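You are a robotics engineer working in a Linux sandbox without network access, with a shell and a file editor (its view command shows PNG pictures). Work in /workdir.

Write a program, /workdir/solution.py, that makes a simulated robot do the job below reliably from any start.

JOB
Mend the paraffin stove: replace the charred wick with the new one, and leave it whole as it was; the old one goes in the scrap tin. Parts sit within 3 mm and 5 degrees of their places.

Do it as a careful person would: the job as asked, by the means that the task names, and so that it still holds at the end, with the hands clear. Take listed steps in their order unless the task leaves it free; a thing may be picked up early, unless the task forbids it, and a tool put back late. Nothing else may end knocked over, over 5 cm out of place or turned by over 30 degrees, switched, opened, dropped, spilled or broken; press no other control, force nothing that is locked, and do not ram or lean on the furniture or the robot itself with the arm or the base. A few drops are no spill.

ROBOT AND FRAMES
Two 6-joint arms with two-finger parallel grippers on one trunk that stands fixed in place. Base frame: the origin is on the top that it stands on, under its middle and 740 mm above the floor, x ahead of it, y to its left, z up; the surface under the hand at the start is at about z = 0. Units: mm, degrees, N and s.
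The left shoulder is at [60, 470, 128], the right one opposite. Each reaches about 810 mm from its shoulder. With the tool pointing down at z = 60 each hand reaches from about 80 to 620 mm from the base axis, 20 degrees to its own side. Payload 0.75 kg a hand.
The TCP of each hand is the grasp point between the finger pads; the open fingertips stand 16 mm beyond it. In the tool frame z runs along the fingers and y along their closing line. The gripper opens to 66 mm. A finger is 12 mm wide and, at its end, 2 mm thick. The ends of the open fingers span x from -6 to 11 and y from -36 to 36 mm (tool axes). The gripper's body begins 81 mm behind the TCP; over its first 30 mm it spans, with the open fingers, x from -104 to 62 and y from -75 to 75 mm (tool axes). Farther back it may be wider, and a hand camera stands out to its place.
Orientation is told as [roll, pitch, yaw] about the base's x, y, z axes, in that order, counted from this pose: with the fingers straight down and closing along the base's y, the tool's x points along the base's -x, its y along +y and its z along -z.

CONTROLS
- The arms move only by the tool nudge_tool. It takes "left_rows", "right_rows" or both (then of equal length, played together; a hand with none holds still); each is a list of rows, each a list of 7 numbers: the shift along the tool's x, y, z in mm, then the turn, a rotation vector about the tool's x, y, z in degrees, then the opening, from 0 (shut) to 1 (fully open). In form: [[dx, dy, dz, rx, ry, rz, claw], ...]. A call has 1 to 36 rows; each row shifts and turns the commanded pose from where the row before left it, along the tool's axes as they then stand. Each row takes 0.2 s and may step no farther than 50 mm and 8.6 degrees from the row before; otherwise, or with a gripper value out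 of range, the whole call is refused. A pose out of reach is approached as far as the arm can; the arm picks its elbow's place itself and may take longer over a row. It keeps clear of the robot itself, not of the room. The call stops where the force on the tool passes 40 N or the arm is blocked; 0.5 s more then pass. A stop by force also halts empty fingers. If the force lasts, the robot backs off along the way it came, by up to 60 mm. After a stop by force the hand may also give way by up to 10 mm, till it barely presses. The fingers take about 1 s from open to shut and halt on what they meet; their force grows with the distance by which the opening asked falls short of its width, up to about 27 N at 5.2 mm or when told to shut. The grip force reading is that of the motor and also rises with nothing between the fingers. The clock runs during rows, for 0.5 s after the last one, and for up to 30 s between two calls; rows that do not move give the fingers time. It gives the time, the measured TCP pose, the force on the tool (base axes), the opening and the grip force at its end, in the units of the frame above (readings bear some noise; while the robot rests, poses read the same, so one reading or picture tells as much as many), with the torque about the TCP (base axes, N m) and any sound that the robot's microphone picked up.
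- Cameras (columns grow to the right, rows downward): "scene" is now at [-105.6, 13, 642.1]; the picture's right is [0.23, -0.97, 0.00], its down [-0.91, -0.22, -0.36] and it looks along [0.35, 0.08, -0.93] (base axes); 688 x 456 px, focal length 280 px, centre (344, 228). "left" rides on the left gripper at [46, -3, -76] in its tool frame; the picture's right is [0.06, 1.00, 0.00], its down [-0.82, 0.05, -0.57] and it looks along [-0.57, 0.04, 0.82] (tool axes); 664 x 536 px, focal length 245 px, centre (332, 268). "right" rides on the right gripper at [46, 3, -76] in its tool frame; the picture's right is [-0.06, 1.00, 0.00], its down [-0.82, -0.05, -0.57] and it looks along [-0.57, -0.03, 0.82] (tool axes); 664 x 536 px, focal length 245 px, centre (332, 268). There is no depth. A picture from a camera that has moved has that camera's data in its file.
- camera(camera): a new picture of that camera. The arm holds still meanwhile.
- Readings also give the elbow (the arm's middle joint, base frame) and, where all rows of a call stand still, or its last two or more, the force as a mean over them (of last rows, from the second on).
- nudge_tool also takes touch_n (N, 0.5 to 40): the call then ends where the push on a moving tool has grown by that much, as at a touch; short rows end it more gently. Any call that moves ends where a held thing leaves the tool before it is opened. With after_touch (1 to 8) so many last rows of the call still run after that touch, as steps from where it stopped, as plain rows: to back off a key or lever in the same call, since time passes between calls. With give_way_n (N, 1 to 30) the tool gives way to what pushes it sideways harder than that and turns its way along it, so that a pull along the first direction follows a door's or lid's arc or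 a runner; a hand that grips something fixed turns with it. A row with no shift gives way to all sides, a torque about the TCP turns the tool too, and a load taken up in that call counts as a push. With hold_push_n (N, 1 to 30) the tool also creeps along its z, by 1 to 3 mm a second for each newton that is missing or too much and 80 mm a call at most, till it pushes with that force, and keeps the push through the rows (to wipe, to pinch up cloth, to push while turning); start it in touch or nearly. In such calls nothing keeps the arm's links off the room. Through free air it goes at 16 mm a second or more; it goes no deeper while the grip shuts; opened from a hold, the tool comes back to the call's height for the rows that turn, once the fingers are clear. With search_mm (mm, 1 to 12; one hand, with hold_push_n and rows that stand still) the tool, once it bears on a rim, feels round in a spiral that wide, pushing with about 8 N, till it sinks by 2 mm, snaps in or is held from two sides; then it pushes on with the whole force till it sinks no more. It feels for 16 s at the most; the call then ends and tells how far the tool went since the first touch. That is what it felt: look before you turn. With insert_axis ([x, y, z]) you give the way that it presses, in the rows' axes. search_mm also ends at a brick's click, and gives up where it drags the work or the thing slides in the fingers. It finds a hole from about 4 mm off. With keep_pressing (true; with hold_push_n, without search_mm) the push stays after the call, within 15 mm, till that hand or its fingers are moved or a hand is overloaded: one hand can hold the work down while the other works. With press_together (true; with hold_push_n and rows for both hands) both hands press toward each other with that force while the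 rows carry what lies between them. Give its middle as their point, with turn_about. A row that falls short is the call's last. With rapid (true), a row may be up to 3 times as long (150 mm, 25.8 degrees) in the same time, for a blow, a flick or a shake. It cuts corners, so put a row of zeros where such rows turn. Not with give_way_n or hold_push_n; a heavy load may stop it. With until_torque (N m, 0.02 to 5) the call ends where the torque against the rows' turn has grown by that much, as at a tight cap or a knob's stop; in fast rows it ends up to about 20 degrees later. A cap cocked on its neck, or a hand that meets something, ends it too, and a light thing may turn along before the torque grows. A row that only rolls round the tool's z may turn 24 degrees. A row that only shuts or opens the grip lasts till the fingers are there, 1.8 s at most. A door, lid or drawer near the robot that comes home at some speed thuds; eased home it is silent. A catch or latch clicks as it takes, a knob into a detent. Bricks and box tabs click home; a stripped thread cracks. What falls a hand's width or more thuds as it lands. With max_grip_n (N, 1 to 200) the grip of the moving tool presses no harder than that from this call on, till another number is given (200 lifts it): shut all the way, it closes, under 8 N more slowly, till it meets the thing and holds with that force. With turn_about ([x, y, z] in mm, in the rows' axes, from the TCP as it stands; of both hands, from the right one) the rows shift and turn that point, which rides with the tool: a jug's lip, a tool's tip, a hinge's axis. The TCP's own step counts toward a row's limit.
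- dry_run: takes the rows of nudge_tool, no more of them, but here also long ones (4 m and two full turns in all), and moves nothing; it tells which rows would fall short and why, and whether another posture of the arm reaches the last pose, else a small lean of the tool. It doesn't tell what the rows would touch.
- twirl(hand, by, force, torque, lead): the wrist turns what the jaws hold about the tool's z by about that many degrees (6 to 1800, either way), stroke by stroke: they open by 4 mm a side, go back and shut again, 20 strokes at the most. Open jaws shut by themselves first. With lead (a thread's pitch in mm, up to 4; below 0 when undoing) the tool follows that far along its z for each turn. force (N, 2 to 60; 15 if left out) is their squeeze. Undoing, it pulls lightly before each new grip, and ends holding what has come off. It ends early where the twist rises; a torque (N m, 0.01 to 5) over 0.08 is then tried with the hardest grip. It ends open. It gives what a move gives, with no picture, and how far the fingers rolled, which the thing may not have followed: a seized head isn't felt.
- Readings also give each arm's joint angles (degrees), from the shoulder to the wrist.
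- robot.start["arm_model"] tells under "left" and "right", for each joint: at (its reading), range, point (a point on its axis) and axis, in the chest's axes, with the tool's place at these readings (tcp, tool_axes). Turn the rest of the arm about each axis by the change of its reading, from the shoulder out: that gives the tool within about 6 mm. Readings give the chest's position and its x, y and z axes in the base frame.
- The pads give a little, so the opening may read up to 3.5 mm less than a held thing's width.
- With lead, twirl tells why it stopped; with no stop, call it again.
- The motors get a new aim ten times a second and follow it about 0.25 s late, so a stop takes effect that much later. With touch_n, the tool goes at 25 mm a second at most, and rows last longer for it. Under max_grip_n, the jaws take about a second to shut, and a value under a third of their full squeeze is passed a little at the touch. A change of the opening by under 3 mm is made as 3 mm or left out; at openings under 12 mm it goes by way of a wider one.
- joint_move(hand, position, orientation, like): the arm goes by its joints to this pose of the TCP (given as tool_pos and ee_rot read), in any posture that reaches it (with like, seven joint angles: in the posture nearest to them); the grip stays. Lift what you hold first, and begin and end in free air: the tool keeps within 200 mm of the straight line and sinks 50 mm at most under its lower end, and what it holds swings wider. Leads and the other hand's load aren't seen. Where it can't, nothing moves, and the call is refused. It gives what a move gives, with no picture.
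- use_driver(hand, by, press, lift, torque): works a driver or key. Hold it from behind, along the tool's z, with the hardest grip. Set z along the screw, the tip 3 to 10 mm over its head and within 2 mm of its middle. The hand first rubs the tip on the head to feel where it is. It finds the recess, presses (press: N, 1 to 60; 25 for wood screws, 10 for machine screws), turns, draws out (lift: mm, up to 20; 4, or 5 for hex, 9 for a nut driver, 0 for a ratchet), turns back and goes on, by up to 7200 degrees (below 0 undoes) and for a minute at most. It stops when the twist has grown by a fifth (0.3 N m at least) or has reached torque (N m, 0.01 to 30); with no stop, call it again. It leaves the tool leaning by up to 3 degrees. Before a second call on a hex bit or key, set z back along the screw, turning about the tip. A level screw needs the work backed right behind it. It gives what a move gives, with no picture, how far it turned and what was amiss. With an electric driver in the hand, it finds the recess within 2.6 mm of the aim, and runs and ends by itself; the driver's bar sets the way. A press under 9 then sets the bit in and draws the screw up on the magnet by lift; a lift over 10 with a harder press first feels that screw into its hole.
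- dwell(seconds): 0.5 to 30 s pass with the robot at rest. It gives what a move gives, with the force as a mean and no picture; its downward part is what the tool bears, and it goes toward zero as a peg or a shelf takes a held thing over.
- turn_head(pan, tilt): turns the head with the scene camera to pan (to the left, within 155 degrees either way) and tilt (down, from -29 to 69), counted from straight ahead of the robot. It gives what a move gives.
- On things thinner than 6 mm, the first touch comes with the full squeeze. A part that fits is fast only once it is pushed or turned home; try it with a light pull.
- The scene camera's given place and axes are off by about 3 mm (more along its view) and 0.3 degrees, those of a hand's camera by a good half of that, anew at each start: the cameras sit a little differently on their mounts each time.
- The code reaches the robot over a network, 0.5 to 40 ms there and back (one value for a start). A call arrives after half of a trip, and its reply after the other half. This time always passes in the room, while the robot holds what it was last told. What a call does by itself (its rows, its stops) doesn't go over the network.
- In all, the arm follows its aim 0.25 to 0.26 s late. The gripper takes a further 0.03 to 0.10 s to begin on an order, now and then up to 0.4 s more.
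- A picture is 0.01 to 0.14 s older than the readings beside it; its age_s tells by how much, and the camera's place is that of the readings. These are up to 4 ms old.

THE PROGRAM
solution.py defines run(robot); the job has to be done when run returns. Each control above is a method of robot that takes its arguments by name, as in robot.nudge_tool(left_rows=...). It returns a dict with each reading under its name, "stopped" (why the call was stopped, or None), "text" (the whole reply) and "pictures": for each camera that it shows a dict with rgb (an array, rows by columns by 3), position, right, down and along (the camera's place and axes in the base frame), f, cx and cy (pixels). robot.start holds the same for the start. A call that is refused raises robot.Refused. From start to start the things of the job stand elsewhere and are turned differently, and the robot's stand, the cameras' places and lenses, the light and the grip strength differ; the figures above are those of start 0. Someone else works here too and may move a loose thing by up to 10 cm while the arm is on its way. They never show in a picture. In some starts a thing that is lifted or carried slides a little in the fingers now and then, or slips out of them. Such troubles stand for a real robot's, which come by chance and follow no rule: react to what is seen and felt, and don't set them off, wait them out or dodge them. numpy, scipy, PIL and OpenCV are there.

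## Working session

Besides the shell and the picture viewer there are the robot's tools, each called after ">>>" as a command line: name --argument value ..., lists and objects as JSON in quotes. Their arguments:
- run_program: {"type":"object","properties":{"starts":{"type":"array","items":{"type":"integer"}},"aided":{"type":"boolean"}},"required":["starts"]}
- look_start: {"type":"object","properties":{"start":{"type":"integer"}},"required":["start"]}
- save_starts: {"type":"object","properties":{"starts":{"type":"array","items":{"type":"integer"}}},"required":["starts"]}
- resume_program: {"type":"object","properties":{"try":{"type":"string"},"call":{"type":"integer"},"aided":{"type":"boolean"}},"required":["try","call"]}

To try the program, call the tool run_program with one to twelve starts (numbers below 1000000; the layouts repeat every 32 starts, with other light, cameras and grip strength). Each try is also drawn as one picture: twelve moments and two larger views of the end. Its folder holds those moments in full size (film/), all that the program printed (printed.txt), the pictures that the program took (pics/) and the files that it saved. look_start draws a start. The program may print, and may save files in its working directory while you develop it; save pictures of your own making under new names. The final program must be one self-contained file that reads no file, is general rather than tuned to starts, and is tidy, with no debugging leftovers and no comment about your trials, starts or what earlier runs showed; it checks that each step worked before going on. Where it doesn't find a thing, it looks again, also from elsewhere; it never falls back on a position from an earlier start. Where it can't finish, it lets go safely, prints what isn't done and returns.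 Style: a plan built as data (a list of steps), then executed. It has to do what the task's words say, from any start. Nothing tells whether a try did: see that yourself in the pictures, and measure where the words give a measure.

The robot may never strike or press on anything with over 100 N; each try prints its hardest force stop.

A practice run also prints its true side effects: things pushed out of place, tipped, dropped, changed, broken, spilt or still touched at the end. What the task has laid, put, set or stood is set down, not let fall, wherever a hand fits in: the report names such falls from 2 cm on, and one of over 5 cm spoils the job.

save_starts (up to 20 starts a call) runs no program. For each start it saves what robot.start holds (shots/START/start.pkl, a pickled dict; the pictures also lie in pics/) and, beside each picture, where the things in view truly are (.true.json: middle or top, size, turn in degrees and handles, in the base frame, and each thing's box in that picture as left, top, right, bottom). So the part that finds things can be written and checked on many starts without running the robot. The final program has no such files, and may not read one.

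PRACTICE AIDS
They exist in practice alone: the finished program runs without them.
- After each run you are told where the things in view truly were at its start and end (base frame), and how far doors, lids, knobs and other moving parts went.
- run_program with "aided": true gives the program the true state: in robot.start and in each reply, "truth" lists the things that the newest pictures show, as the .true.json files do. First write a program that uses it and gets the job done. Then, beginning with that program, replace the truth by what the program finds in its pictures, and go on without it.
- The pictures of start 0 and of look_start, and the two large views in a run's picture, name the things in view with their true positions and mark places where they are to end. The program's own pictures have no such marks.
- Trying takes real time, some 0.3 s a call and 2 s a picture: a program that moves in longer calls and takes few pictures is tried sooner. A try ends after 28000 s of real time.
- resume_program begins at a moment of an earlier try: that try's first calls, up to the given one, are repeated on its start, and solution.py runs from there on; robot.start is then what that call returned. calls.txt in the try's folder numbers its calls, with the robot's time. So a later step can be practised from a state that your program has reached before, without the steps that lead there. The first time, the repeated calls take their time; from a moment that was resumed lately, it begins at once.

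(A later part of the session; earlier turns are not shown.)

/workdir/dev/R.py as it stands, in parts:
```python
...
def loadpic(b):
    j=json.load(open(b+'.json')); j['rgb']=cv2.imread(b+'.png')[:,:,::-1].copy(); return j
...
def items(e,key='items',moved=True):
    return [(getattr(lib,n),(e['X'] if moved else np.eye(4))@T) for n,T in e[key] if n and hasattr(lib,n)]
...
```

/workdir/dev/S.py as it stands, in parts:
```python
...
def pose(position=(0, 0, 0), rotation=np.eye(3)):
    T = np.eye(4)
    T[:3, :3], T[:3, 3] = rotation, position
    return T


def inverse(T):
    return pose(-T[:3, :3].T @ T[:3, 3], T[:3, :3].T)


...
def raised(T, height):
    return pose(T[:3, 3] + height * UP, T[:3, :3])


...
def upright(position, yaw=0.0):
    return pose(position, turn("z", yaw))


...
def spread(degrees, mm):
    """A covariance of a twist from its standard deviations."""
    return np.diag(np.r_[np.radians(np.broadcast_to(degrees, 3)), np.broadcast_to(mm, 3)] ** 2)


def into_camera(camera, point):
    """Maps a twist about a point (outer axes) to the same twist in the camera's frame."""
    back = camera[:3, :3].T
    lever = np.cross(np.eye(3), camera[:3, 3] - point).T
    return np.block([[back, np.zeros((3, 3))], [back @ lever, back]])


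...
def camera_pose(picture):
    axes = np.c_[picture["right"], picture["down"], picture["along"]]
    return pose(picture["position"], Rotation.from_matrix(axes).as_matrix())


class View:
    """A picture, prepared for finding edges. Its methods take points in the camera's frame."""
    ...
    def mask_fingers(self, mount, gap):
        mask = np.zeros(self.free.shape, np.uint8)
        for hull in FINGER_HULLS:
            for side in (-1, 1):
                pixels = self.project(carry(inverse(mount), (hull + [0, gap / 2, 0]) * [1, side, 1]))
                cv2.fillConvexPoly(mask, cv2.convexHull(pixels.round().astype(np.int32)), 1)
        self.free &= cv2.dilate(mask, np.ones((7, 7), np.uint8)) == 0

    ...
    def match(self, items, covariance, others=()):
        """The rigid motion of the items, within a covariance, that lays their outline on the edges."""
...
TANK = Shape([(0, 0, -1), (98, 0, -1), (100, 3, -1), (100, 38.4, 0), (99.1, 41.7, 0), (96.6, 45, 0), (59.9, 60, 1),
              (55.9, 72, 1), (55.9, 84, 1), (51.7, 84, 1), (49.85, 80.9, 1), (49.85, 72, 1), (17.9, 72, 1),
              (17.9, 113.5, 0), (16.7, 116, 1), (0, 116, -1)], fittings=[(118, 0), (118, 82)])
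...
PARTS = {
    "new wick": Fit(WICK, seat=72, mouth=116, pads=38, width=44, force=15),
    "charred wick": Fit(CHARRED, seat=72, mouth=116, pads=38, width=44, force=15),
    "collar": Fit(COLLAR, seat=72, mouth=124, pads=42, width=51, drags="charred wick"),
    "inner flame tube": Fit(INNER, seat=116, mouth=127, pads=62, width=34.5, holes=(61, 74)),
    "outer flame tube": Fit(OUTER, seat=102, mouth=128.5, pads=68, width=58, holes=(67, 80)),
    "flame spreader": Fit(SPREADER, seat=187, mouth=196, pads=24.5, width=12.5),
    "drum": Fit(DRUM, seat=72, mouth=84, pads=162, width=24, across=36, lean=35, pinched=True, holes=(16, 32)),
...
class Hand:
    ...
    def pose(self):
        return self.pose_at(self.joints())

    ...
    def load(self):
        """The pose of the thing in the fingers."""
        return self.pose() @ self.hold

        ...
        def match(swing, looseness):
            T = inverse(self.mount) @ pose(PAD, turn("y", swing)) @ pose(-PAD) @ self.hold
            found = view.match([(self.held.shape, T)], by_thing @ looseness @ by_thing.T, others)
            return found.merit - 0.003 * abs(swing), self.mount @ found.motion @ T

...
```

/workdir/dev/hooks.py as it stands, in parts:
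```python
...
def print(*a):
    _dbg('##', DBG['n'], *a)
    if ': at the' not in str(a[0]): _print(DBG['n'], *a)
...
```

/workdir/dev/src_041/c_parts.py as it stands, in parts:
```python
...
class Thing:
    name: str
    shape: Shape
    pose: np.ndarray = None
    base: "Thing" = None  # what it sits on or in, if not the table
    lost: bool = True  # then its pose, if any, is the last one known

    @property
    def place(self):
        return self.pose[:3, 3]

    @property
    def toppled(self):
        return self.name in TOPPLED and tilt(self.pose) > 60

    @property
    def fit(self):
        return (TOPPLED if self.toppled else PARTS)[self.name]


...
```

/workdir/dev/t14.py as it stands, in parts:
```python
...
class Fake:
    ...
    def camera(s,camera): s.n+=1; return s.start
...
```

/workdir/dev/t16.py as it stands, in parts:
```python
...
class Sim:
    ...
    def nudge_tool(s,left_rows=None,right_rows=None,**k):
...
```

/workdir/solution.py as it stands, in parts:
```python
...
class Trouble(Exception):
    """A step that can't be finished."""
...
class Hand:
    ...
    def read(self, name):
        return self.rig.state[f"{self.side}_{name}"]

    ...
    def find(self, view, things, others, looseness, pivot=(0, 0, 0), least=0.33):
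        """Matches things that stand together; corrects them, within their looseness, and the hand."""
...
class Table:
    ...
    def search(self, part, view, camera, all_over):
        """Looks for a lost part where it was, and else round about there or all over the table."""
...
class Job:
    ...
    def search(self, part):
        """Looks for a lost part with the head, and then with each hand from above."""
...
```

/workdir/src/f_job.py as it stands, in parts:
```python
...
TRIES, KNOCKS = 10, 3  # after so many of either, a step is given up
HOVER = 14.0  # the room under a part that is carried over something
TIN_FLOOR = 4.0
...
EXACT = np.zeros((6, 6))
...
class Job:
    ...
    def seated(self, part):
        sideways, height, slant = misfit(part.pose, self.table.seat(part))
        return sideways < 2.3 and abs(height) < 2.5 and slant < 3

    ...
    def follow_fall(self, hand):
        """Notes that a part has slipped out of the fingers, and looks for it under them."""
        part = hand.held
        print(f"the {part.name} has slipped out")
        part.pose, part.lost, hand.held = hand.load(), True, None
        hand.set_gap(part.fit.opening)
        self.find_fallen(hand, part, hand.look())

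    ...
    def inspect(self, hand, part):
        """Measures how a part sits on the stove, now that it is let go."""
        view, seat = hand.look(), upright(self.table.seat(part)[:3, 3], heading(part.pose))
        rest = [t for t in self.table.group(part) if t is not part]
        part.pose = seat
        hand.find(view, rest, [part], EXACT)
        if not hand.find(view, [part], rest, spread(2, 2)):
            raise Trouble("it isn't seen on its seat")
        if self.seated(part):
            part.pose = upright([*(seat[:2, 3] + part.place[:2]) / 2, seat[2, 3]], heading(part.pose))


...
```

```bash
cd /workdir/dev && cat > stack.py <<'E'
"""the inner parts against the tank's axis, from the watching hand's first picture and the one after the spreader"""
from R import *
Y={54614:100,55639:100,56664:100,57689:0,58714:0,59739:100,60764:100,61789:50,62814:100,63839:50,64864:100,65889:50}
N=['new wick','collar','inner flame tube','outer flame tube','flame spreader']
for st,y in Y.items():
    fs=sorted(glob.glob(f'/workdir/runs/041_start{st}/pics/*right.png'),key=lambda f:int(f.split('/')[-1].split('_')[0]))
    allf=sorted(glob.glob(f'/workdir/runs/041_start{st}/pics/*.png'),key=lambda f:int(f.split('/')[-1].split('_')[0]))
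    num=lambda f:int(f.split('/')[-1].split('_')[0])
    w=next(a for a,b,c in zip(allf,allf[1:],allf[2:]) if 'right' in a and 'left' in b and 'right' in c and num(c)-num(a)==2 and num(a)>300)
    for f in (fs[fs.index(w)-1],w):
        p=loadpic(f[:-4]); v=View(p); cam=camera_pose(p); C=inverse(cam); T=upright((170,y,0))
        mount=inverse(pose((0,0,0),np.eye(3)))@pose((46,3,-76),Rotation.from_matrix(np.c_[[-.06,1,0],[-.82,-.05,-.57],[-.57,-.03,.82]]).as_matrix())
        v.mask_fingers(mount,66 if f==w else 31.5)
        its=[(TANK,C@T)]+[(PARTS[n].shape,C@raised(T,PARTS[n].seat)) for n in N]
        m=v.match(its,spread(3,8)); its=[(s,m.motion@X) for s,X in its]; sc=[0]*6
        for rep in range(2):
            for i in range(6):
                b=into_camera(inverse(its[i][1]),np.zeros(3))
                m=v.match([its[i]],b@(spread(1,2) if i==0 else spread(.05,(2,2,.1)))@b.T,its[:i]+its[i+1:]); sc[i]=m.score
                if i==0: its=[(s,m.motion@X) for s,X in its]
                else: its[i]=(its[i][0],m.motion@its[i][1])
        print(st,num(f),f'tank {sc[0]:.2f}',' | '.join(f"{n[:6]} {(inverse(its[0][1])@X)[:2,3].round(1)} {s:.2f}" for n,(_,X),s in zip(N[1:],its[2:],sc[2:])))
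E
python3 stack.py
```

```text
54614 597 tank 0.74 collar [0.8 1.5] 0.70 | inner  [-0. -0.] 0.00 | outer  [1.6 1.9] 0.61 | flame  [1.  0.4] 0.82
54614 620 tank 0.68 collar [1.1 0.9] 0.75 | inner  [0. 0.] 0.00 | outer  [-0.   0.7] 0.65 | flame  [0.7 0.4] 0.61
55639 587 tank 0.80 collar [-0.  0.] 0.00 | inner  [0. 0.] 0.00 | outer  [2.3 0.5] 0.68 | flame  [ 0.7 -0.3] 0.86
55639 610 tank 0.75 collar [0.9 0.8] 0.84 | inner  [0. 0.] 0.00 | outer  [ 1.7 -0.1] 0.68 | flame  [0.3 1.4] 0.72
56664 564 tank 0.85 collar [0. 0.] 0.00 | inner  [ 0. -0.] 0.00 | outer  [1.  0.3] 0.68 | flame  [0.7 0.7] 0.84
56664 592 tank 0.74 collar [-0.7  1.4] 0.77 | inner  [0. 0.] 0.00 | outer  [ 0.1 -0.3] 0.65 | flame  [0.7 2. ] 0.69
57689 557 tank 0.79 collar [0.7 1.1] 0.00 | inner  [0. 0.] 0.00 | outer  [0.4 0.9] 0.78 | flame  [-0.3 -0.9] 0.81
57689 579 tank 0.78 collar [-0.1  1.4] 0.80 | inner  [-0.  0.] 0.00 | outer  [0.8 1.4] 0.80 | flame  [0.6 1.5] 0.72
58714 615 tank 0.72 collar [-0.8 -0.4] 0.74 | inner  [-0.  0.] 0.00 | outer  [0.8 0.2] 0.79 | flame  [ 0.2 -1.6] 0.79
58714 642 tank 0.74 collar [-0.4 -0.5] 0.71 | inner  [0. 0.] 0.00 | outer  [ 0.8 -0.2] 0.79 | flame  [0.8 1.9] 0.75Traceback (most recent call last):
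  File "/workdir/dev/stack.py", line 9, in <module>
    w=next(a for a,b,c in zip(allf,allf[1:],allf[2:]) if 'right' in a and 'left' in b and 'right' in c and num(c)-num(a)==2 and num(a)>300)
StopIteration
```

```bash
cd /workdir/dev && ls ../runs/041_start59739/pics | grep png | sort -n | tail -62 | tr '\n' ' '; grep -c camera ../runs/041_start59739/calls.txt; for d in ../runs/041*; do echo $d $(ls $d/pics | grep -c png) $(grep -c camera $d/calls.txt); done
```

```text
593_scene.png 595_right.png 598_right.png 603_right.png 611_right.png 613_right.png 621_right.png 626_right.png 628_right.png 635_right.png 636_scene.png 639_left.png 644_left.png 648_left.png 654_left.png 658_right.png 659_left.png 661_right.png 664_left.png 665_right.png 671_left.png 672_right.png 678_left.png 679_right.png 689_left.png 690_right.png 697_left.png 698_right.png 702_left.png 703_right.png 708_left.png 709_right.png 717_left.png 718_right.png 721_left.png 722_right.png 728_left.png 729_right.png 737_left.png 738_right.png 745_left.png 746_right.png 753_left.png 754_right.png 763_left.png 764_scene.png 767_right.png 770_right.png 773_right.png 781_right.png 787_scene.png 789_right.png 792_right.png 795_right.png 801_right.png 803_right.png 807_right.png 813_right.png 815_right.png 820_right.png 823_right.png 829_right.png 182
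../runs/041_start54614 151 148
../runs/041_start55639 150 147
../runs/041_start56664 144 141
../runs/041_start57689 145 142
../runs/041_start58714 153 150
../runs/041_start59739 185 182
../runs/041_start60764 182 179
../runs/041_start61789 159 156
../runs/041_start62814 156 153
../runs/041_start63839 151 148
../runs/041_start64864 176 173
../runs/041_start65889 160 157
```

```bash
cd /workdir/dev && sed -i 's/num(c)-num(a)==2/num(c)-num(a)<=3/' stack.py && python3 stack.py | tail -14
```

```text
59739 635 tank 0.70 collar [0.4 1.3] 0.59 | inner  [-0. -0.] 0.00 | outer  [0.3 2.1] 0.81 | flame  [ 0.9 -0.6] 0.82
59739 658 tank 0.70 collar [0.6 1.3] 0.79 | inner  [0. 0.] 0.00 | outer  [-1.   1.2] 0.64 | flame  [0.4 0. ] 0.62
60764 764 tank 0.75 collar [-0.1  0.4] 0.76 | inner  [-0. -0.] 0.00 | outer  [-1.3 -0.2] 0.64 | flame  [-1.3 -1.3] 0.80
60764 791 tank 0.73 collar [1.  1.7] 0.81 | inner  [-0. -0.] 0.00 | outer  [-0.6  0.2] 0.71 | flame  [0.3 1.6] 0.64
61789 561 tank 0.73 collar [1.1 0.2] 0.66 | inner  [0. 0.] 0.00 | outer  [0.3 0.9] 0.71 | flame  [-0.6 -0.4] 0.81
61789 585 tank 0.76 collar [1.4 1.2] 0.84 | inner  [ 0. -0.] 0.00 | outer  [0.5 1.2] 0.69 | flame  [0.1 1.2] 0.67
62814 596 tank 0.92 collar [ 0.9 -0.7] 0.33 | inner  [0. 0.] 0.00 | outer  [2.2 0.2] 0.75 | flame  [2.1 1.3] 0.89
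62814 621 tank 0.80 collar [1.1 1. ] 0.87 | inner  [0. 0.] 0.00 | outer  [2.  0.1] 0.71 | flame  [1.8 1.9] 0.76
63839 583 tank 0.88 collar [ 0.2 -0.6] 0.74 | inner  [-0. -0.] 0.00 | outer  [0.9 0.8] 0.75 | flame  [1.2 0.4] 0.87
63839 608 tank 0.81 collar [ 0.1 -0.2] 0.86 | inner  [-0.  0.] 0.00 | outer  [0.4 0.4] 0.75 | flame  [1.  1.9] 0.79
64864 671 tank 0.78 collar [1.1 0.2] 0.65 | inner  [-0. -0.] 0.00 | outer  [1.  1.6] 0.74 | flame  [0.4 0.1] 0.85
64864 696 tank 0.75 collar [1.2 1.2] 0.84 | inner  [0. 0.] 0.00 | outer  [0.5 1.7] 0.67 | flame  [0.3 1.6] 0.71
65889 652 tank 0.83 collar [-0.6 -0.5] 0.57 | inner  [0. 0.] 0.00 | outer  [-0.3 -0.2] 0.81 | flame  [1.  0.3] 0.85
65889 678 tank 0.80 collar [0.5 0.2] 0.88 | inner  [0. 0.] 0.00 | outer  [-0.7 -0.8] 0.72 | flame  [0.5 0.8] 0.74
```

```bash
cd /workdir && ls shots/0 shots/0/pics | head -20; head -c 900 shots/3/pics/*scene.true.json; echo; python3 - <<'E'
import sys; sys.path.insert(0,'/workdir/dev')
from R import *
import re,collections
# measured offsets at inspection, reconstructed from the logs
res=collections.defaultdict(list)
for d in sorted(glob.glob('/workdir/runs/02[5789]*')+glob.glob('/workdir/runs/040*')):
    try: log=pickle.load(open(d+'/log.pkl','rb'))
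    except: continue
    L=[l for l in open(d+'/debug.txt') if not l.startswith('        T')]
    for i,l in enumerate(L):
        if ' inspect ' in l:
            a,b=(log[int(re.match(r'\s+m(\d+)',L[i-k])[1])] for k in (2,1))
            S=a['X']@a['items'][0][1]; P=b['X']@b['items'][0][1]; o=(inverse(S)@P)[:3,3]
            res[b['items'][0][0]].append(np.r_[o,np.hypot(*o[:2])])
for k,v in res.items():
    v=np.array(v); print(k,len(v),'mean',v.mean(0)[:3],'sd',v.std(0)[:3],'share over 1.5/1.8/2.0/2.3',[(v[:,3]>t).mean().round(2).item() for t in (1.5,1.8,2,2.3)],'max',v[:,3].max().round(1))
E
```

```text
shots/0:
pics
start.pkl

shots/0/pics:
000_left.json
000_left.png
000_left.true.json
000_right.json
000_right.png
000_right.true.json
000_scene.json
000_scene.png
000_scene.true.json
{"time_s": 0.0, "things": [{"name": "new wick", "centre": [35.0, 255.0, 26.0], "size": [45.0, 45.0, 52.0], "yaw": -141.0, "tilt": 0, "foot_top_z": [0.0, 52.0], "box": [169, 290, 207, 321]}, {"name": "flame spreader", "centre": [170.0, 0.0, 204.0], "size": [57.0, 57.0, 33.0], "yaw": -90.0, "tilt": 0, "foot_top_z": [187.0, 220.0], "box": [306, 158, 335, 173]}, {"name": "stove drum", "centre": [170.0, 0.0, 158.0], "size": [98.0, 98.0, 172.0], "yaw": -90.0, "tilt": 0, "foot_top_z": [72.0, 244.0], "box": [283, 127, 356, 235]}, {"name": "pan support", "centre": [170.0, 0.0, 249.0], "size": [126.0, 126.0, 34.0], "yaw": -90.0, "tilt": 0, "foot_top_z": [232.0, 266.0], "box": [269, 105, 373, 197]}, {"name": "stove scrap", "top": [81.0, -226.0, 4.0], "size": [114.0, 94.0], "yaw": -78.0}, {"name": "leaflet", "centre": [501.0, 213.0, 133.0], "size": [420.0, 193.0, 265.0], "yaw": -85.0, "tilt": 0, "fo
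WICK 53 mean [-0.18  0.29 72.74] sd [0.28 0.3  0.18] share over 1.5/1.8/2.0/2.3 [0.0, 0.0, 0.0, 0.0] max 0.9
COLLAR 58 mean [ 0.31  0.26 72.15] sd [0.71 0.78 0.08] share over 1.5/1.8/2.0/2.3 [0.17, 0.07, 0.0, 0.0] max 2.0
INNER 53 mean [  0.32   0.09 116.04] sd [0.46 0.51 0.2 ] share over 1.5/1.8/2.0/2.3 [0.0, 0.0, 0.0, 0.0] max 1.5
OUTER 63 mean [  0.45   0.56 102.03] sd [1.19 0.81 0.16] share over 1.5/1.8/2.0/2.3 [0.38, 0.29, 0.25, 0.16] max 3.2
SPREADER 53 mean [  0.17  -0.09 187.14] sd [0.5  0.56 0.2 ] share over 1.5/1.8/2.0/2.3 [0.0, 0.0, 0.0, 0.0] max 1.4
DRUM 53 mean [ 0.31  0.17 71.7 ] sd [0.78 0.77 0.51] share over 1.5/1.8/2.0/2.3 [0.15, 0.06, 0.02, 0.0] max 2.3
SUPPORT 53 mean [  0.01   0.5  231.93] sd [0.59 0.54 0.09] share over 1.5/1.8/2.0/2.3 [0.04, 0.0, 0.0, 0.0] max 1.6
```

```bash
cd /workdir && python3 - <<'E'
import pickle
C=pickle.load(open('runs/040_start45389/calls.pkl','rb'))
cs=[c for c in C if 483<=c['n']<=491]
for c in cs: print(c['n'],c['r']['right_tool_pos'],c['r']['right_ee_rot'],c['r']['right_finger_gap'],len(c['args']['right_rows']))
calls=[c['args'] for c in cs if c['n']>=485]
open('solution.py','w').write(f'''
CALLS = {calls!r}
def show(robot, tag):
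    r = robot.camera(camera='right'); ts = r.get('truth'); ts = ts.get('things') if isinstance(ts, dict) else ts
    print(tag, r.get('right_tool_pos'), r.get('right_finger_gap'), [(t['name'][:6], t.get('centre'), t.get('tilt')) for t in ts if t['name'][:5] in ('outer', 'wick ', 'paraf', 'inner')])
def run(robot):
    show(robot, 484)
    for i, c in enumerate(CALLS):
        robot.nudge_tool(**c); show(robot, 485 + i)
''')
E
sed -n 482,493p runs/040_start45389/calls.txt
```

```text
483 [179.4, -13.2, 177.9] [-1.6, -26.5, 78.6] 56.8 1
485 [179.6, -12.4, 178.1] [-1.6, -26.7, 78.6] 56.8 2
486 [179.5, -12.5, 178.0] [-1.6, -26.6, 78.6] 65.9 3
487 [179.3, -13.2, 188.6] [-1.5, -26.5, 78.5] 65.9 5
488 [179.9, -12.1, 198.0] [-1.5, -26.5, 78.6] 65.9 3
489 [179.9, -12.5, 209.1] [-1.5, -26.5, 78.6] 65.9 3
490 [179.9, -12.7, 218.9] [-1.5, -26.5, 78.5] 65.9 3
491 [180.1, -12.1, 226.2] [-1.5, -26.5, 78.5] 65.9 2
482 632.7 s nudge_tool
483 633.5 s nudge_tool
484 633.5 s camera
485 634.9 s nudge_tool
486 636.3 s nudge_tool
487 637.8 s nudge_tool
488 639.0 s nudge_tool
489 640.2 s nudge_tool
490 641.3 s nudge_tool
491 642.3 s nudge_tool
492 642.3 s camera
493 642.9 s camera
```

>>> resume_program --try "040_start45389" --call 484 --aided true

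```text
start 45389: the program ran to its end; ended at 642 s after 15 calls; force stops 0; side effects: none; picture: runs/042_start45389/film.png
truly, at the start (base frame, mm): new wick middle [38.0, 152.0, 26.0], turned -84.0 degrees; flame spreader middle [170.0, 0.0, 204.0], turned -90.0 degrees; stove drum middle [170.0, 0.0, 158.0], turned -90.0 degrees; pan support middle [170.0, 0.0, 249.0], turned -90.0 degrees; stove scrap top [9.0, -265.0, 4.0], turned -92.0 degrees; leaflet middle [419.0, 382.0, 133.0], turned -85.0 degrees
truly, at the end (base frame, mm): wick collar middle [172.0, -1.0, 100.0], turned -90.0 degrees; inner flame tube middle [171.0, -1.0, 156.0], turned -90.0 degrees; outer flame tube middle [173.0, -1.0, 145.0], turned -90.0 degrees; flame spreader middle [266.0, -192.0, 17.0], turned -79.0 degrees; stove drum middle [217.0, 220.0, 86.0], turned -57.0 degrees; pan support middle [446.0, -233.0, 17.0], turned -90.0 degrees; charred wick middle [7.0, -267.0, 30.0], turned 0.0 degrees; stove scrap top [9.0, -265.0, 4.0], turned -92.0 degrees; paraffin stove middle [170.0, -10.0, 58.0], turned -90.0 degrees; leaflet middle [419.0, 382.0, 133.0], turned -85.0 degrees; scrap tin middle [9.0, -265.0, 15.0], turned -92.0 degrees
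484 None None [('wick c', [171.0, -1.0, 100.0], 0), ('inner ', [171.0, -1.0, 156.0], 0), ('outer ', [172.0, 0.0, 145.0], 1), ('paraff', [170.0, -10.0, 58.0], 0)]
485 None None [('wick c', [171.0, -1.0, 100.0], 0), ('inner ', [171.0, -1.0, 156.0], 0), ('outer ', [172.0, 0.0, 146.0], 1), ('paraff', [170.0, -10.0, 58.0], 0)]
486 None None [('wick c', [172.0, -1.0, 100.0], 0), ('inner ', [171.0, -1.0, 156.0], 0), ('outer ', [173.0, -1.0, 145.0], 0), ('paraff', [170.0, -10.0, 58.0], 0)]
487 None None [('wick c', [172.0, -1.0, 100.0], 0), ('inner ', [171.0, -1.0, 156.0], 0), ('outer ', [173.0, -1.0, 145.0], 0), ('paraff', [170.0, -10.0, 58.0], 0)]
488 None None [('wick c', [172.0, -1.0, 100.0], 0), ('inner ', [171.0, -1.0, 156.0], 0), ('outer ', [173.0, -1.0, 145.0], 0), ('paraff', [170.0, -10.0, 58.0], 0)]
489 None None [('wick c', [172.0, -1.0, 100.0], 0), ('inner ', [171.0, -1.0, 156.0], 0), ('outer ', [173.0, -1.0, 145.0], 0), ('paraff', [170.0, -10.0, 58.0], 0)]
490 None None [('wick c', [172.0, -1.0, 100.0], 0), ('inner ', [171.0, -1.0, 156.0], 0), ('outer ', [173.0, -1.0, 145.0], 0), ('paraff', [170.0, -10.0, 58.0], 0)]
491 None None [('wick c', [172.0, -1.0, 100.0], 0), ('inner ', [171.0, -1.0, 156.0], 0), ('outer ', [173.0, -1.0, 145.0], 0), ('paraff', [170.0, -10.0, 58.0], 0)]
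```

```bash
cd /workdir && cp solution.py dev/x7.py && cp dev/solution_041.py solution.py
```

```text
(no output)
```

```bash
cd /workdir && md5sum solution.py dev/solution_041.py && python3 - <<'E'
import re,glob,pickle
for d in sorted(glob.glob('runs/019*')+glob.glob('runs/02[05789]*')+glob.glob('runs/03[03]*')+glob.glob('runs/040*')):
    try: L=open(d+'/debug.txt').read().split('\n')
    except: continue
    for i,l in enumerate(L):
        if l.startswith('=='): cur=l
        m=re.match(r'## (\d+) the (.*) has slipped out',l)
        if m:
            nxt=next(x for x in L[i+1:] if x.startswith(('==','##')))
            print(d[5:],m[1],m[2],'|',re.search(r'->(\w+)',cur)[1],re.search(r'from (\[.*?\])',cur)[1],'| next:',nxt[:50] if nxt[0]=='#' else 'retake '+re.search(r'from (\[.*?\])',nxt)[1])
E
grep -n -B3 -A45 "left the tool" runs/041_start61789/calls.txt | head -5; tail -62 runs/041_start61789/calls.txt | awk '{print $1,$2,$4}' | tr '\n' ';'; echo; ls runs/041_start61789/pics | grep png | sort -n | tail -20 | tr '\n' ' '
```

```text
c4e37ea7834b55423d8ff1b7696d7afc  solution.py
c4e37ea7834b55423d8ff1b7696d7afc  dev/solution_041.py
019_start6 559 flame spreader | stove [ 512. -238.   -0.] | next: retake [ 510. -237.    0.]
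020_start12 75 drum | table [168.  98.  72.] | next: retake [162.  92.  82.]
025_start21 587 drum | stove [524. 192.   0.] | next: retake [458. 123.  -0.]
025_start28 237 collar | table [172.  99.  72.] | next: ## 243 collar: at the table
028_start10255 619 flame spreader | stove [ 510. -239.    0.] | next: retake [ 513. -235.   -0.]
028_start10255 741 pan support | stove [401. -89.   0.] | next: retake [388. -77.  -0.]
029_start15380 232 collar | table [170.  -1.  72.] | next: retake [170.  -2.  72.]
029_start20506 572 drum | stove [194. 227.   0.] | next: retake [232. 232.   0.]
029_start21531 162 outer flame tube | table [165.  95. 102.] | next: retake [164.  96. 103.]
029_start21531 390 collar | stove [ 382. -249.   -0.] | next: retake [ 351. -221.   -0.]
029_start21531 689 pan support | stove [401. -89.  -0.] | next: retake [ 407. -104.    0.]
029_start22556 73 drum | table [170. 100.  72.] | next: retake [161. 100.  81.]
029_start22556 628 flame spreader | stove [ 550. -249.    0.] | next: retake [ 310. -283.    0.]
030_start33089 515 flame spreader | stove [330. -99.  -0.] | next: ## 533 flame spreader: it is nowhere to be seen
040_start43339 665 pan support | stove [ 500. -231.    0.] | next: retake [ 496. -232.   -0.]
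040_start48464 75 drum | table [172. 102.  72.] | next: retake [164.  97.  82.]
040_start48464 317 collar | table [171. 101.  72.] | next: retake [173. 104.  72.]
040_start48464 471 collar | stove [ 551. -379.   -0.] | next: retake [ 542. -379.   -0.]
621 757.4 nudge_tool;622 758.5 nudge_tool;623 759.3 nudge_tool;624 760.6 nudge_tool;625 762.5 nudge_tool;626 763.4 nudge_tool;627 764.6 nudge_tool;628 765.5 nudge_tool;629 765.5 camera;630 771.0 nudge_tool;631 771.9 nudge_tool;632 773.3 nudge_tool;633 775.6 nudge_tool;634 775.6 camera;635 777.6 nudge_tool;636 782.0 nudge_tool;637 782.0 camera;638 783.1 camera;639 793.5 nudge_tool;640 793.5 camera;641 794.9 nudge_tool;642 795.7 nudge_tool;643 795.7 camera;644 797.4 nudge_tool;645 798.2 nudge_tool;646 798.2 camera;647 799.3 nudge_tool;648 800.2 nudge_tool;649 801.0 nudge_tool;650 802.3 nudge_tool;651 803.6 nudge_tool;652 804.7 nudge_tool;653 805.6 nudge_tool;654 805.7 camera;655 812.8 nudge_tool;656 812.8 camera;657 815.9 nudge_tool;658 816.6 nudge_tool;659 817.6 nudge_tool;660 818.5 nudge_tool;661 819.4 nudge_tool;662 819.5 camera;663 822.5 nudge_tool;664 823.2 nudge_tool;665 824.0 nudge_tool;666 824.7 nudge_tool;667 825.5 nudge_tool;668 826.2 nudge_tool;669 826.2 camera;670 828.0 nudge_tool;671 828.7 nudge_tool;672 829.6 nudge_tool;673 830.4 nudge_tool;674 831.1 nudge_tool;675 831.1 camera;676 832.6 nudge_tool;677 833.9 nudge_tool;678 835.0 nudge_tool;679 836.2 nudge_tool;680 836.9 nudge_tool;681 836.9 camera;682 843.8 nudge_tool;
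640_left.png 641_right.png 648_left.png 649_scene.png 652_right.png 657_right.png 660_right.png 671_right.png 677_right.png 680_scene.png 681_scene.png 683_right.png 686_right.png 689_right.png 697_right.png 699_right.png 705_right.png 713_right.png 719_right.png 725_right.png 
```

```bash
cd /workdir && python3 - <<'E'
p='src/c_parts.py'; s=open(p).read()
s=s.replace('''    lost: bool = True  # then its pose, if any, is the last one known
''','''    lost: bool = True  # then its pose, if any, is the last one known
    seatings: int = 0  # how often it has been set on the stove since it last fell
''')
open(p,'w').write(s)
p='src/f_job.py'; s=open(p).read()
s=s.replace('''HOVER = 14.0''','''OFF_AXIS = (0.0, 1.9, 2.2, 2.5)  # how far off a part may sit, by its seatings; falling into place doesn't count
HOVER = 14.0''')
s=s.replace("return sideways < 2.3 and abs(height) < 2.5 and slant < 3","return sideways < OFF_AXIS[min(part.seatings, 3)] and abs(height) < 2.5 and slant < 3")
s=s.replace("part.pose, part.lost, hand.held = hand.load(), True, None","part.pose, part.lost, part.seatings, hand.held = hand.load(), True, 0, None")
s=s.replace('''        part.pose = seat
        hand.find(view, rest''','''        part.pose = seat
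        part.seatings += 1
        hand.find(view, rest''')
open(p,'w').write(s)
E
cat src/*.py > solution.py; diff dev/solution_041.py solution.py; grep -n "def inspect" -A 13 solution.py; awk 'length>120' solution.py
```

```text
672a673
>     seatings: int = 0  # how often it has been set on the stove since it last fell
1269a1271
> OFF_AXIS = (0.0, 1.9, 2.2, 2.5)  # how far off a part may sit, by its seatings; falling into place doesn't count
1349c1351
<         return sideways < 2.3 and abs(height) < 2.5 and slant < 3
---
>         return sideways < OFF_AXIS[min(part.seatings, 3)] and abs(height) < 2.5 and slant < 3
1371c1373
<         part.pose, part.lost, hand.held = hand.load(), True, None
---
>         part.pose, part.lost, part.seatings, hand.held = hand.load(), True, 0, None
1727a1730
>         part.seatings += 1
1725:    def inspect(self, hand, part):
1726-        """Measures how a part sits on the stove, now that it is let go."""
1727-        view, seat = hand.look(), upright(self.table.seat(part)[:3, 3], heading(part.pose))
1728-        rest = [t for t in self.table.group(part) if t is not part]
1729-        part.pose = seat
1730-        part.seatings += 1
1731-        hand.find(view, rest, [part], EXACT)
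1732-        if not hand.find(view, [part], rest, spread(2, 2)):
1733-            raise Trouble("it isn't seen on its seat")
1734-        if self.seated(part):
1735-            part.pose = upright([*(seat[:2, 3] + part.place[:2]) / 2, seat[2, 3]], heading(part.pose))
1736-
1737-
1738-def run(robot):
```

```bash
cd /workdir && grep -l "isn't seen on its seat" runs/*/printed.txt; python3 - <<'E'
p='src/f_job.py'; s=open(p).read()
s=s.replace('''        part.pose = seat
        part.seatings += 1
        hand.find(view, rest, [part], EXACT)
        if not hand.find(view, [part], rest, spread(2, 2)):
            raise Trouble("it isn't seen on its seat")
''','''        part.pose = seat
        if not (hand.find(view, rest, [part], EXACT) and hand.find(view, [part], rest, spread(2, 2))):
            part.seatings = 0
            raise Trouble("it isn't seen on its seat")
        part.seatings += 1
''')
open(p,'w').write(s)
p='src/c_parts.py'; s=open(p).read()
s=s.replace("# how often it has been set on the stove since it last fell","# how often in a row it has been set on the stove and seen there")
open(p,'w').write(s)
E
python3 - <<'E'
import re,glob,collections
# scores of the two matches at each logged inspection
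lo=collections.defaultdict(list)
for d in sorted(glob.glob('/workdir/runs/02[5789]*')+glob.glob('/workdir/runs/03[03]*')+glob.glob('/workdir/runs/040*')):
    try: L=[l for l in open(d+'/debug.txt') if not l.startswith('        T')]
    except: continue
    for i,l in enumerate(L):
        if ' inspect ' in l:
            g=[re.search(r'\) (\S+) sc (\S+) seen (\S+) sur (\S+)',L[i-k]).groups() for k in (2,1)]
            lo[g[1][0]].append([round(float(a)*min(1,.5+float(b))-.003*float(c),2) for _,a,b,c in g])
for k,v in lo.items(): print(k,len(v),'rest',sorted(x[0] for x in v)[:3],'part',sorted(x[1] for x in v)[:3])
E
cat src/*.py > solution.py; cp solution.py dev/solution_043.py; rm -rf dev/src_043; cp -r src dev/src_043; md5sum solution.py
```

```text
WIC 66 rest [0.71, 0.73, 0.73] part [0.73, 0.73, 0.74]
COL 73 rest [0.7, 0.7, 0.7] part [0.71, 0.72, 0.72]
INN 66 rest [0.68, 0.69, 0.7] part [0.75, 0.79, 0.79]
OUT 80 rest [0.57, 0.6, 0.6] part [0.77, 0.79, 0.79]
SPR 65 rest [0.51, 0.52, 0.52] part [0.79, 0.8, 0.8]
DRU 65 rest [0.39, 0.39, 0.4] part [0.75, 0.8, 0.8]
SUP 65 rest [0.66, 0.67, 0.68] part [0.76, 0.77, 0.77]
1c6e2d5706ecd18adff84198bdb20d9a  solution.py
```

```bash
cd /workdir && python3 - <<'E'
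p='src/f_job.py'; s=open(p).read()
s=s.replace('''        if not (hand.find(view, rest, [part], EXACT) and hand.find(view, [part], rest, spread(2, 2))):
''','''        hand.find(view, rest, [part], EXACT)
        if not hand.find(view, [part], rest, spread(2, 2)):
''')
open(p,'w').write(s)
E
cat src/*.py > solution.py; python3 -c "
import ast;ast.parse(open('/workdir/solution.py').read())"; cp solution.py dev/solution_043.py; rm -rf dev/src_043; cp -r src dev/src_043; diff dev/solution_041.py solution.py; md5sum solution.py
```

```text
672a673
>     seatings: int = 0  # how often in a row it has been set on the stove and seen there
1269a1271
> OFF_AXIS = (0.0, 1.9, 2.2, 2.5)  # how far off a part may sit, by its seatings; falling into place doesn't count
1349c1351
<         return sideways < 2.3 and abs(height) < 2.5 and slant < 3
---
>         return sideways < OFF_AXIS[min(part.seatings, 3)] and abs(height) < 2.5 and slant < 3
1371c1373
<         part.pose, part.lost, hand.held = hand.load(), True, None
---
>         part.pose, part.lost, part.seatings, hand.held = hand.load(), True, 0, None
1729a1732
>             part.seatings = 0
1730a1734
>         part.seatings += 1
bec5385a981e77a5c74444652300b28a  solution.py
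```

>>> run_program --starts '[66914,67939,68964,69989,71014,72039,73064,74089,75114,76139,77164,78189]'

```text
start 66914: the program ran to its end; ended at 860 s after 695 calls; force stops 0; side effects: none; picture: runs/043_start66914/film.png
truly, at the start (base frame, mm): new wick middle [2.0, 251.0, 26.0], turned 83.0 degrees; flame spreader middle [170.0, 100.0, 204.0], turned -90.0 degrees; stove drum middle [170.0, 100.0, 158.0], turned -90.0 degrees; pan support middle [170.0, 100.0, 249.0], turned -90.0 degrees; stove scrap top [70.0, -158.0, 4.0], turned -98.0 degrees; leaflet middle [452.0, 446.0, 133.0], turned -71.0 degrees; paraffin stove middle [170.0, 91.0, 58.0], turned -90.0 degrees
truly, at the end (base frame, mm): flame spreader middle [170.0, 99.0, 204.0], turned -89.0 degrees; stove drum middle [170.0, 99.0, 158.0], turned -91.0 degrees; pan support middle [171.0, 100.0, 249.0], turned -90.0 degrees; charred wick middle [69.0, -156.0, 30.0], turned -114.0 degrees; stove scrap top [70.0, -156.0, 4.0], turned -98.0 degrees; leaflet middle [452.0, 446.0, 133.0], turned -71.0 degrees
pan support: at the table
drum: at the table
flame spreader: at the table
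outer flame tube: at the table
inner flame tube: at the table
collar: at the table
charred wick: at the scrap tin
new wick: at the stove
collar: at the stove
inner flame tube: at the stove
outer flame tube: at the stove
flame spreader: at the stove
drum: at the stove
pan support: at the stove

start 67939: the program ran to its end; ended at 872 s after 709 calls; force stops 0; side effects: none; picture: runs/043_start67939/film.png
truly, at the start (base frame, mm): new wick middle [35.0, 255.0, 26.0], turned -141.0 degrees; flame spreader middle [170.0, 0.0, 204.0], turned -90.0 degrees; stove drum middle [170.0, 0.0, 158.0], turned -90.0 degrees; pan support middle [170.0, 0.0, 249.0], turned -90.0 degrees; stove scrap top [81.0, -226.0, 4.0], turned -78.0 degrees; leaflet middle [501.0, 213.0, 133.0], turned -85.0 degrees
truly, at the end (base frame, mm): flame spreader middle [170.0, -1.0, 204.0], turned -90.0 degrees; stove drum middle [170.0, 0.0, 158.0], turned -86.0 degrees; pan support middle [171.0, 0.0, 249.0], turned -90.0 degrees; charred wick middle [83.0, -220.0, 30.0], turned -78.0 degrees; leaflet middle [501.0, 213.0, 133.0], turned -85.0 degrees; scrap tin middle [81.0, -223.0, 15.0], turned -78.0 degrees
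pan support: at the table
drum: at the table
flame spreader: at the table
outer flame tube: at the table
inner flame tube: at the table
collar: at the table
charred wick: at the scrap tin
new wick: at the stove
collar: at the stove
inner flame tube: at the stove
outer flame tube: it isn't in its place
outer flame tube: at the stove
flame spreader: at the stove
drum: at the stove
pan support: at the stove

start 68964: the program ran to its end; ended at 866 s after 658 calls; force stops 0; side effects: none; picture: runs/043_start68964/film.png
truly, at the start (base frame, mm): new wick middle [163.0, 335.0, 26.0], turned -128.0 degrees; flame spreader middle [170.0, 100.0, 204.0], turned -90.0 degrees; stove drum middle [170.0, 100.0, 158.0], turned -90.0 degrees; pan support middle [170.0, 100.0, 249.0], turned -90.0 degrees; stove scrap top [161.0, -265.0, 4.0], turned -73.0 degrees; leaflet middle [451.0, 387.0, 133.0], turned -72.0 degrees; scrap tin middle [161.0, -265.0, 15.0], turned -73.0 degrees; paraffin stove middle [170.0, 91.0, 58.0], turned -90.0 degrees
truly, at the end (base frame, mm): flame spreader middle [170.0, 101.0, 204.0], turned -90.0 degrees; stove drum middle [170.0, 99.0, 158.0], turned -88.0 degrees; pan support middle [171.0, 100.0, 249.0], turned -90.0 degrees; charred wick middle [160.0, -262.0, 30.0], turned -59.0 degrees; stove scrap top [161.0, -264.0, 4.0], turned -74.0 degrees; leaflet middle [451.0, 387.0, 133.0], turned -72.0 degrees; scrap tin middle [161.0, -264.0, 15.0], turned -74.0 degrees
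pan support: at the table
drum: at the table
flame spreader: at the table
outer flame tube: at the table
inner flame tube: at the table
collar: at the table
charred wick: at the scrap tin
new wick: at the stove
collar: at the stove
inner flame tube: at the stove
outer flame tube: at the stove
flame spreader: at the stove
drum: at the stove
pan support: at the stove

start 69989: the program ran to its end; ended at 839 s after 670 calls; force stops 0; side effects: none; picture: runs/043_start69989/film.png
truly, at the start (base frame, mm): new wick middle [99.0, 265.0, 26.0], turned -70.0 degrees; flame spreader middle [170.0, 100.0, 204.0], turned -90.0 degrees; stove drum middle [170.0, 100.0, 158.0], turned -90.0 degrees; pan support middle [170.0, 100.0, 249.0], turned -90.0 degrees; stove scrap top [21.0, -281.0, 4.0], turned -79.0 degrees; leaflet middle [464.0, 300.0, 133.0], turned -100.0 degrees; paraffin stove middle [170.0, 91.0, 58.0], turned -90.0 degrees
truly, at the end (base frame, mm): flame spreader middle [171.0, 99.0, 204.0], turned -90.0 degrees; stove drum middle [170.0, 100.0, 158.0], turned -90.0 degrees; pan support middle [171.0, 101.0, 249.0], turned -91.0 degrees; charred wick middle [18.0, -280.0, 30.0], turned -123.0 degrees; stove scrap top [21.0, -281.0, 4.0], turned -79.0 degrees; leaflet middle [464.0, 300.0, 133.0], turned -100.0 degrees; scrap tin middle [21.0, -281.0, 15.0], turned -79.0 degrees
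pan support: at the table
drum: at the table
flame spreader: at the table
outer flame tube: at the table
inner flame tube: at the table
collar: at the table
charred wick: at the scrap tin
new wick: at the stove
collar: at the stove
inner flame tube: at the stove
outer flame tube: at the stove
flame spreader: at the stove
drum: at the stove
pan support: at the stove

start 71014: the program ran to its end; ended at 847 s after 652 calls; force stops 0; side effects: none; picture: runs/043_start71014/film.png
truly, at the start (base frame, mm): new wick middle [109.0, 280.0, 26.0], turned 131.0 degrees; flame spreader middle [170.0, 100.0, 204.0], turned -90.0 degrees; stove drum middle [170.0, 100.0, 158.0], turned -90.0 degrees; pan support middle [170.0, 100.0, 249.0], turned -90.0 degrees; stove scrap top [37.0, -252.0, 4.0], turned -120.0 degrees; leaflet middle [409.0, 424.0, 133.0], turned -95.0 degrees; paraffin stove middle [170.0, 91.0, 58.0], turned -90.0 degrees
truly, at the end (base frame, mm): flame spreader middle [171.0, 97.0, 204.0], turned -90.0 degrees; stove drum middle [171.0, 98.0, 158.0], turned -89.0 degrees; pan support middle [171.0, 98.0, 249.0], turned -90.0 degrees; charred wick middle [37.0, -250.0, 30.0], turned -120.0 degrees; leaflet middle [409.0, 424.0, 133.0], turned -95.0 degrees; scrap tin middle [37.0, -251.0, 15.0], turned -120.0 degrees
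pan support: at the table
drum: at the table
flame spreader: at the table
outer flame tube: at the table
inner flame tube: at the table
collar: at the table
charred wick: at the scrap tin
new wick: at the stove
collar: at the stove
inner flame tube: at the stove
outer flame tube: at the stove
flame spreader: at the stove
drum: at the stove
pan support: at the stove

start 72039: the program ran to its end; ended at 996 s after 812 calls; force stops 0; side effects: none; picture: runs/043_start72039/film.png
truly, at the start (base frame, mm): new wick middle [200.0, 203.0, 26.0], turned 82.0 degrees; flame spreader middle [170.0, 0.0, 204.0], turned -90.0 degrees; stove drum middle [170.0, 0.0, 158.0], turned -90.0 degrees; pan support middle [170.0, 0.0, 249.0], turned -90.0 degrees; stove scrap top [83.0, -262.0, 4.0], turned -52.0 degrees; leaflet middle [455.0, 323.0, 133.0], turned -74.0 degrees; scrap tin middle [83.0, -262.0, 15.0], turned -52.0 degrees
truly, at the end (base frame, mm): flame spreader middle [169.0, 0.0, 204.0], turned -90.0 degrees; stove drum middle [171.0, 0.0, 158.0], turned -88.0 degrees; pan support middle [169.0, 0.0, 249.0], turned -91.0 degrees; charred wick middle [85.0, -261.0, 30.0], turned -23.0 degrees; stove scrap top [83.0, -261.0, 4.0], turned -52.0 degrees; leaflet middle [455.0, 323.0, 133.0], turned -74.0 degrees; scrap tin middle [83.0, -261.0, 15.0], turned -52.0 degrees
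pan support: at the table
drum: at the table
flame spreader: at the table
outer flame tube: at the table
inner flame tube: at the table
collar: the charred wick comes along with it
collar: the charred wick comes along with it
collar: at the table
charred wick: at the scrap tin
new wick: at the stove
collar: at the stove
inner flame tube: at the stove
outer flame tube: at the stove
flame spreader: at the stove
drum: at the stove
pan support: at the stove

start 73064: the program ran to its end; ended at 800 s after 652 calls; force stops 0; side effects: none; picture: runs/043_start73064/film.png
truly, at the start (base frame, mm): new wick middle [13.0, 307.0, 26.0], turned 23.0 degrees; flame spreader middle [170.0, 50.0, 204.0], turned -90.0 degrees; stove drum middle [170.0, 50.0, 158.0], turned -90.0 degrees; pan support middle [170.0, 50.0, 249.0], turned -90.0 degrees; stove scrap top [42.0, -258.0, 4.0], turned -77.0 degrees; leaflet middle [457.0, 367.0, 133.0], turned -108.0 degrees; paraffin stove middle [170.0, 41.0, 58.0], turned -90.0 degrees
truly, at the end (base frame, mm): flame spreader middle [170.0, 51.0, 204.0], turned -90.0 degrees; stove drum middle [171.0, 50.0, 158.0], turned -92.0 degrees; pan support middle [171.0, 50.0, 249.0], turned -90.0 degrees; charred wick middle [43.0, -258.0, 30.0], turned -18.0 degrees; stove scrap top [42.0, -258.0, 4.0], turned -77.0 degrees; leaflet middle [457.0, 367.0, 133.0], turned -108.0 degrees; scrap tin middle [42.0, -258.0, 15.0], turned -77.0 degrees
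pan support: at the table
drum: at the table
flame spreader: at the table
outer flame tube: at the table
inner flame tube: at the table
collar: at the table
charred wick: at the scrap tin
the collar has been moved
new wick: at the stove
collar: at the stove
inner flame tube: at the stove
outer flame tube: at the stove
flame spreader: at the stove
drum: at the stove
pan support: at the stove

start 74089: the program ran to its end; ended at 990 s after 759 calls; force stops 0; side effects: none; picture: runs/043_start74089/film.png
truly, at the start (base frame, mm): new wick middle [205.0, 190.0, 26.0], turned 94.0 degrees; flame spreader middle [170.0, 50.0, 204.0], turned -90.0 degrees; stove drum middle [170.0, 50.0, 158.0], turned -90.0 degrees; pan support middle [170.0, 50.0, 249.0], turned -90.0 degrees; stove scrap top [60.0, -248.0, 4.0], turned -126.0 degrees; leaflet middle [459.0, 354.0, 133.0], turned -76.0 degrees
truly, at the end (base frame, mm): flame spreader middle [170.0, 50.0, 204.0], turned -90.0 degrees; stove drum middle [170.0, 50.0, 158.0], turned -118.0 degrees; pan support middle [169.0, 50.0, 249.0], turned -91.0 degrees; charred wick middle [59.0, -247.0, 30.0], turned -157.0 degrees; leaflet middle [459.0, 354.0, 133.0], turned -76.0 degrees; scrap tin middle [61.0, -248.0, 15.0], turned -126.0 degrees
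pan support: at the table
drum: at the table
flame spreader: at the table
outer flame tube: at the table
inner flame tube: at the table
collar: the charred wick comes along with it
collar: at the table
charred wick: at the scrap tin
new wick: at the stove
collar: at the stove
inner flame tube: at the stove
outer flame tube: at the stove
flame spreader: at the stove
drum: it isn't in its place
drum: at the stove
pan support: at the stove

start 75114: the program ran to its end; ended at 834 s after 647 calls; force stops 0; side effects: none; picture: runs/043_start75114/film.png
truly, at the start (base frame, mm): new wick middle [39.0, 288.0, 26.0], turned -133.0 degrees; flame spreader middle [170.0, 100.0, 204.0], turned -90.0 degrees; stove drum middle [170.0, 100.0, 158.0], turned -90.0 degrees; pan support middle [170.0, 100.0, 249.0], turned -90.0 degrees; stove scrap top [76.0, -143.0, 4.0], turned -50.0 degrees; leaflet middle [426.0, 427.0, 133.0], turned -99.0 degrees; paraffin stove middle [170.0, 91.0, 58.0], turned -90.0 degrees
truly, at the end (base frame, mm): flame spreader middle [171.0, 99.0, 204.0], turned -90.0 degrees; stove drum middle [170.0, 101.0, 158.0], turned -89.0 degrees; pan support middle [171.0, 101.0, 249.0], turned -91.0 degrees; charred wick middle [76.0, -144.0, 30.0], turned -48.0 degrees; stove scrap top [76.0, -143.0, 4.0], turned -50.0 degrees; leaflet middle [426.0, 427.0, 133.0], turned -99.0 degrees
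pan support: at the table
drum: at the table
flame spreader: at the table
outer flame tube: at the table
inner flame tube: at the table
collar: at the table
charred wick: at the scrap tin
new wick: at the stove
collar: at the stove
inner flame tube: at the stove
outer flame tube: at the stove
flame spreader: at the stove
drum: at the stove
pan support: at the stove

start 76139: the program ran to its end; ended at 818 s after 654 calls; force stops 0; side effects: none; picture: runs/043_start76139/film.png
truly, at the start (base frame, mm): new wick middle [117.0, 145.0, 26.0], turned 74.0 degrees; flame spreader middle [170.0, 0.0, 204.0], turned -90.0 degrees; stove drum middle [170.0, 0.0, 158.0], turned -90.0 degrees; pan support middle [170.0, 0.0, 249.0], turned -90.0 degrees; stove scrap top [102.0, -240.0, 4.0], turned -109.0 degrees; leaflet middle [468.0, 336.0, 133.0], turned -76.0 degrees; scrap tin middle [102.0, -240.0, 15.0], turned -109.0 degrees
truly, at the end (base frame, mm): flame spreader middle [172.0, -3.0, 204.0], turned -90.0 degrees; stove drum middle [172.0, -3.0, 158.0], turned -87.0 degrees; pan support middle [171.0, -3.0, 249.0], turned -90.0 degrees; charred wick middle [103.0, -235.0, 30.0], turned -50.0 degrees; leaflet middle [468.0, 336.0, 133.0], turned -76.0 degrees; scrap tin middle [103.0, -239.0, 15.0], turned -109.0 degrees
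pan support: at the table
drum: at the table
flame spreader: at the table
outer flame tube: at the table
inner flame tube: at the table
collar: at the table
charred wick: at the scrap tin
new wick: at the stove
collar: at the stove
inner flame tube: at the stove
outer flame tube: at the stove
flame spreader: at the stove
drum: at the stove
pan support: at the stove

start 77164: the program ran to its end; ended at 1306 s after 936 calls; force stops 0; side effects: none; picture: runs/043_start77164/film.png
truly, at the start (base frame, mm): new wick middle [9.0, 218.0, 26.0], turned 179.0 degrees; flame spreader middle [170.0, 100.0, 204.0], turned -90.0 degrees; stove drum middle [170.0, 100.0, 158.0], turned -90.0 degrees; pan support middle [170.0, 100.0, 249.0], turned -90.0 degrees; stove scrap top [60.0, -169.0, 4.0], turned -100.0 degrees; leaflet middle [465.0, 444.0, 133.0], turned -80.0 degrees; paraffin stove middle [170.0, 91.0, 58.0], turned -90.0 degrees
truly, at the end (base frame, mm): flame spreader middle [171.0, 100.0, 204.0], turned -90.0 degrees; stove drum middle [171.0, 98.0, 158.0], turned -88.0 degrees; pan support middle [171.0, 99.0, 249.0], turned -90.0 degrees; charred wick middle [58.0, -169.0, 30.0], turned -86.0 degrees; stove scrap top [60.0, -169.0, 4.0], turned -100.0 degrees; leaflet middle [465.0, 444.0, 133.0], turned -80.0 degrees
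pan support: at the table
drum: at the table
flame spreader: at the table
outer flame tube: at the table
inner flame tube: at the table
collar: the charred wick comes along with it
collar: the charred wick comes along with it
collar: the charred wick comes along with it
collar: the charred wick comes along with it
collar: the charred wick comes along with it
collar: at the table
charred wick: at the scrap tin
new wick: at the stove
collar: at the stove
inner flame tube: at the stove
outer flame tube: at the stove
flame spreader: at the stove
drum: at the stove
pan support: at the stove

start 78189: the program ran to its end; ended at 806 s after 645 calls; force stops 0; side effects: none; picture: runs/043_start78189/film.png
truly, at the start (base frame, mm): new wick middle [38.0, 152.0, 26.0], turned -84.0 degrees; flame spreader middle [170.0, 0.0, 204.0], turned -90.0 degrees; stove drum middle [170.0, 0.0, 158.0], turned -90.0 degrees; pan support middle [170.0, 0.0, 249.0], turned -90.0 degrees; stove scrap top [9.0, -265.0, 4.0], turned -92.0 degrees; leaflet middle [419.0, 382.0, 133.0], turned -85.0 degrees
truly, at the end (base frame, mm): flame spreader middle [171.0, -2.0, 204.0], turned -90.0 degrees; stove drum middle [171.0, -3.0, 158.0], turned -90.0 degrees; pan support middle [170.0, -3.0, 249.0], turned -91.0 degrees; charred wick middle [8.0, -263.0, 30.0], turned -107.0 degrees; stove scrap top [8.0, -264.0, 4.0], turned -92.0 degrees; leaflet middle [419.0, 382.0, 133.0], turned -85.0 degrees; scrap tin middle [8.0, -264.0, 15.0], turned -92.0 degrees
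pan support: at the table
drum: at the table
flame spreader: at the table
outer flame tube: at the table
inner flame tube: at the table
collar: at the table
charred wick: at the scrap tin
new wick: at the stove
collar: at the stove
inner flame tube: at the stove
outer flame tube: at the stove
flame spreader: at the stove
drum: at the stove
pan support: at the stove
```

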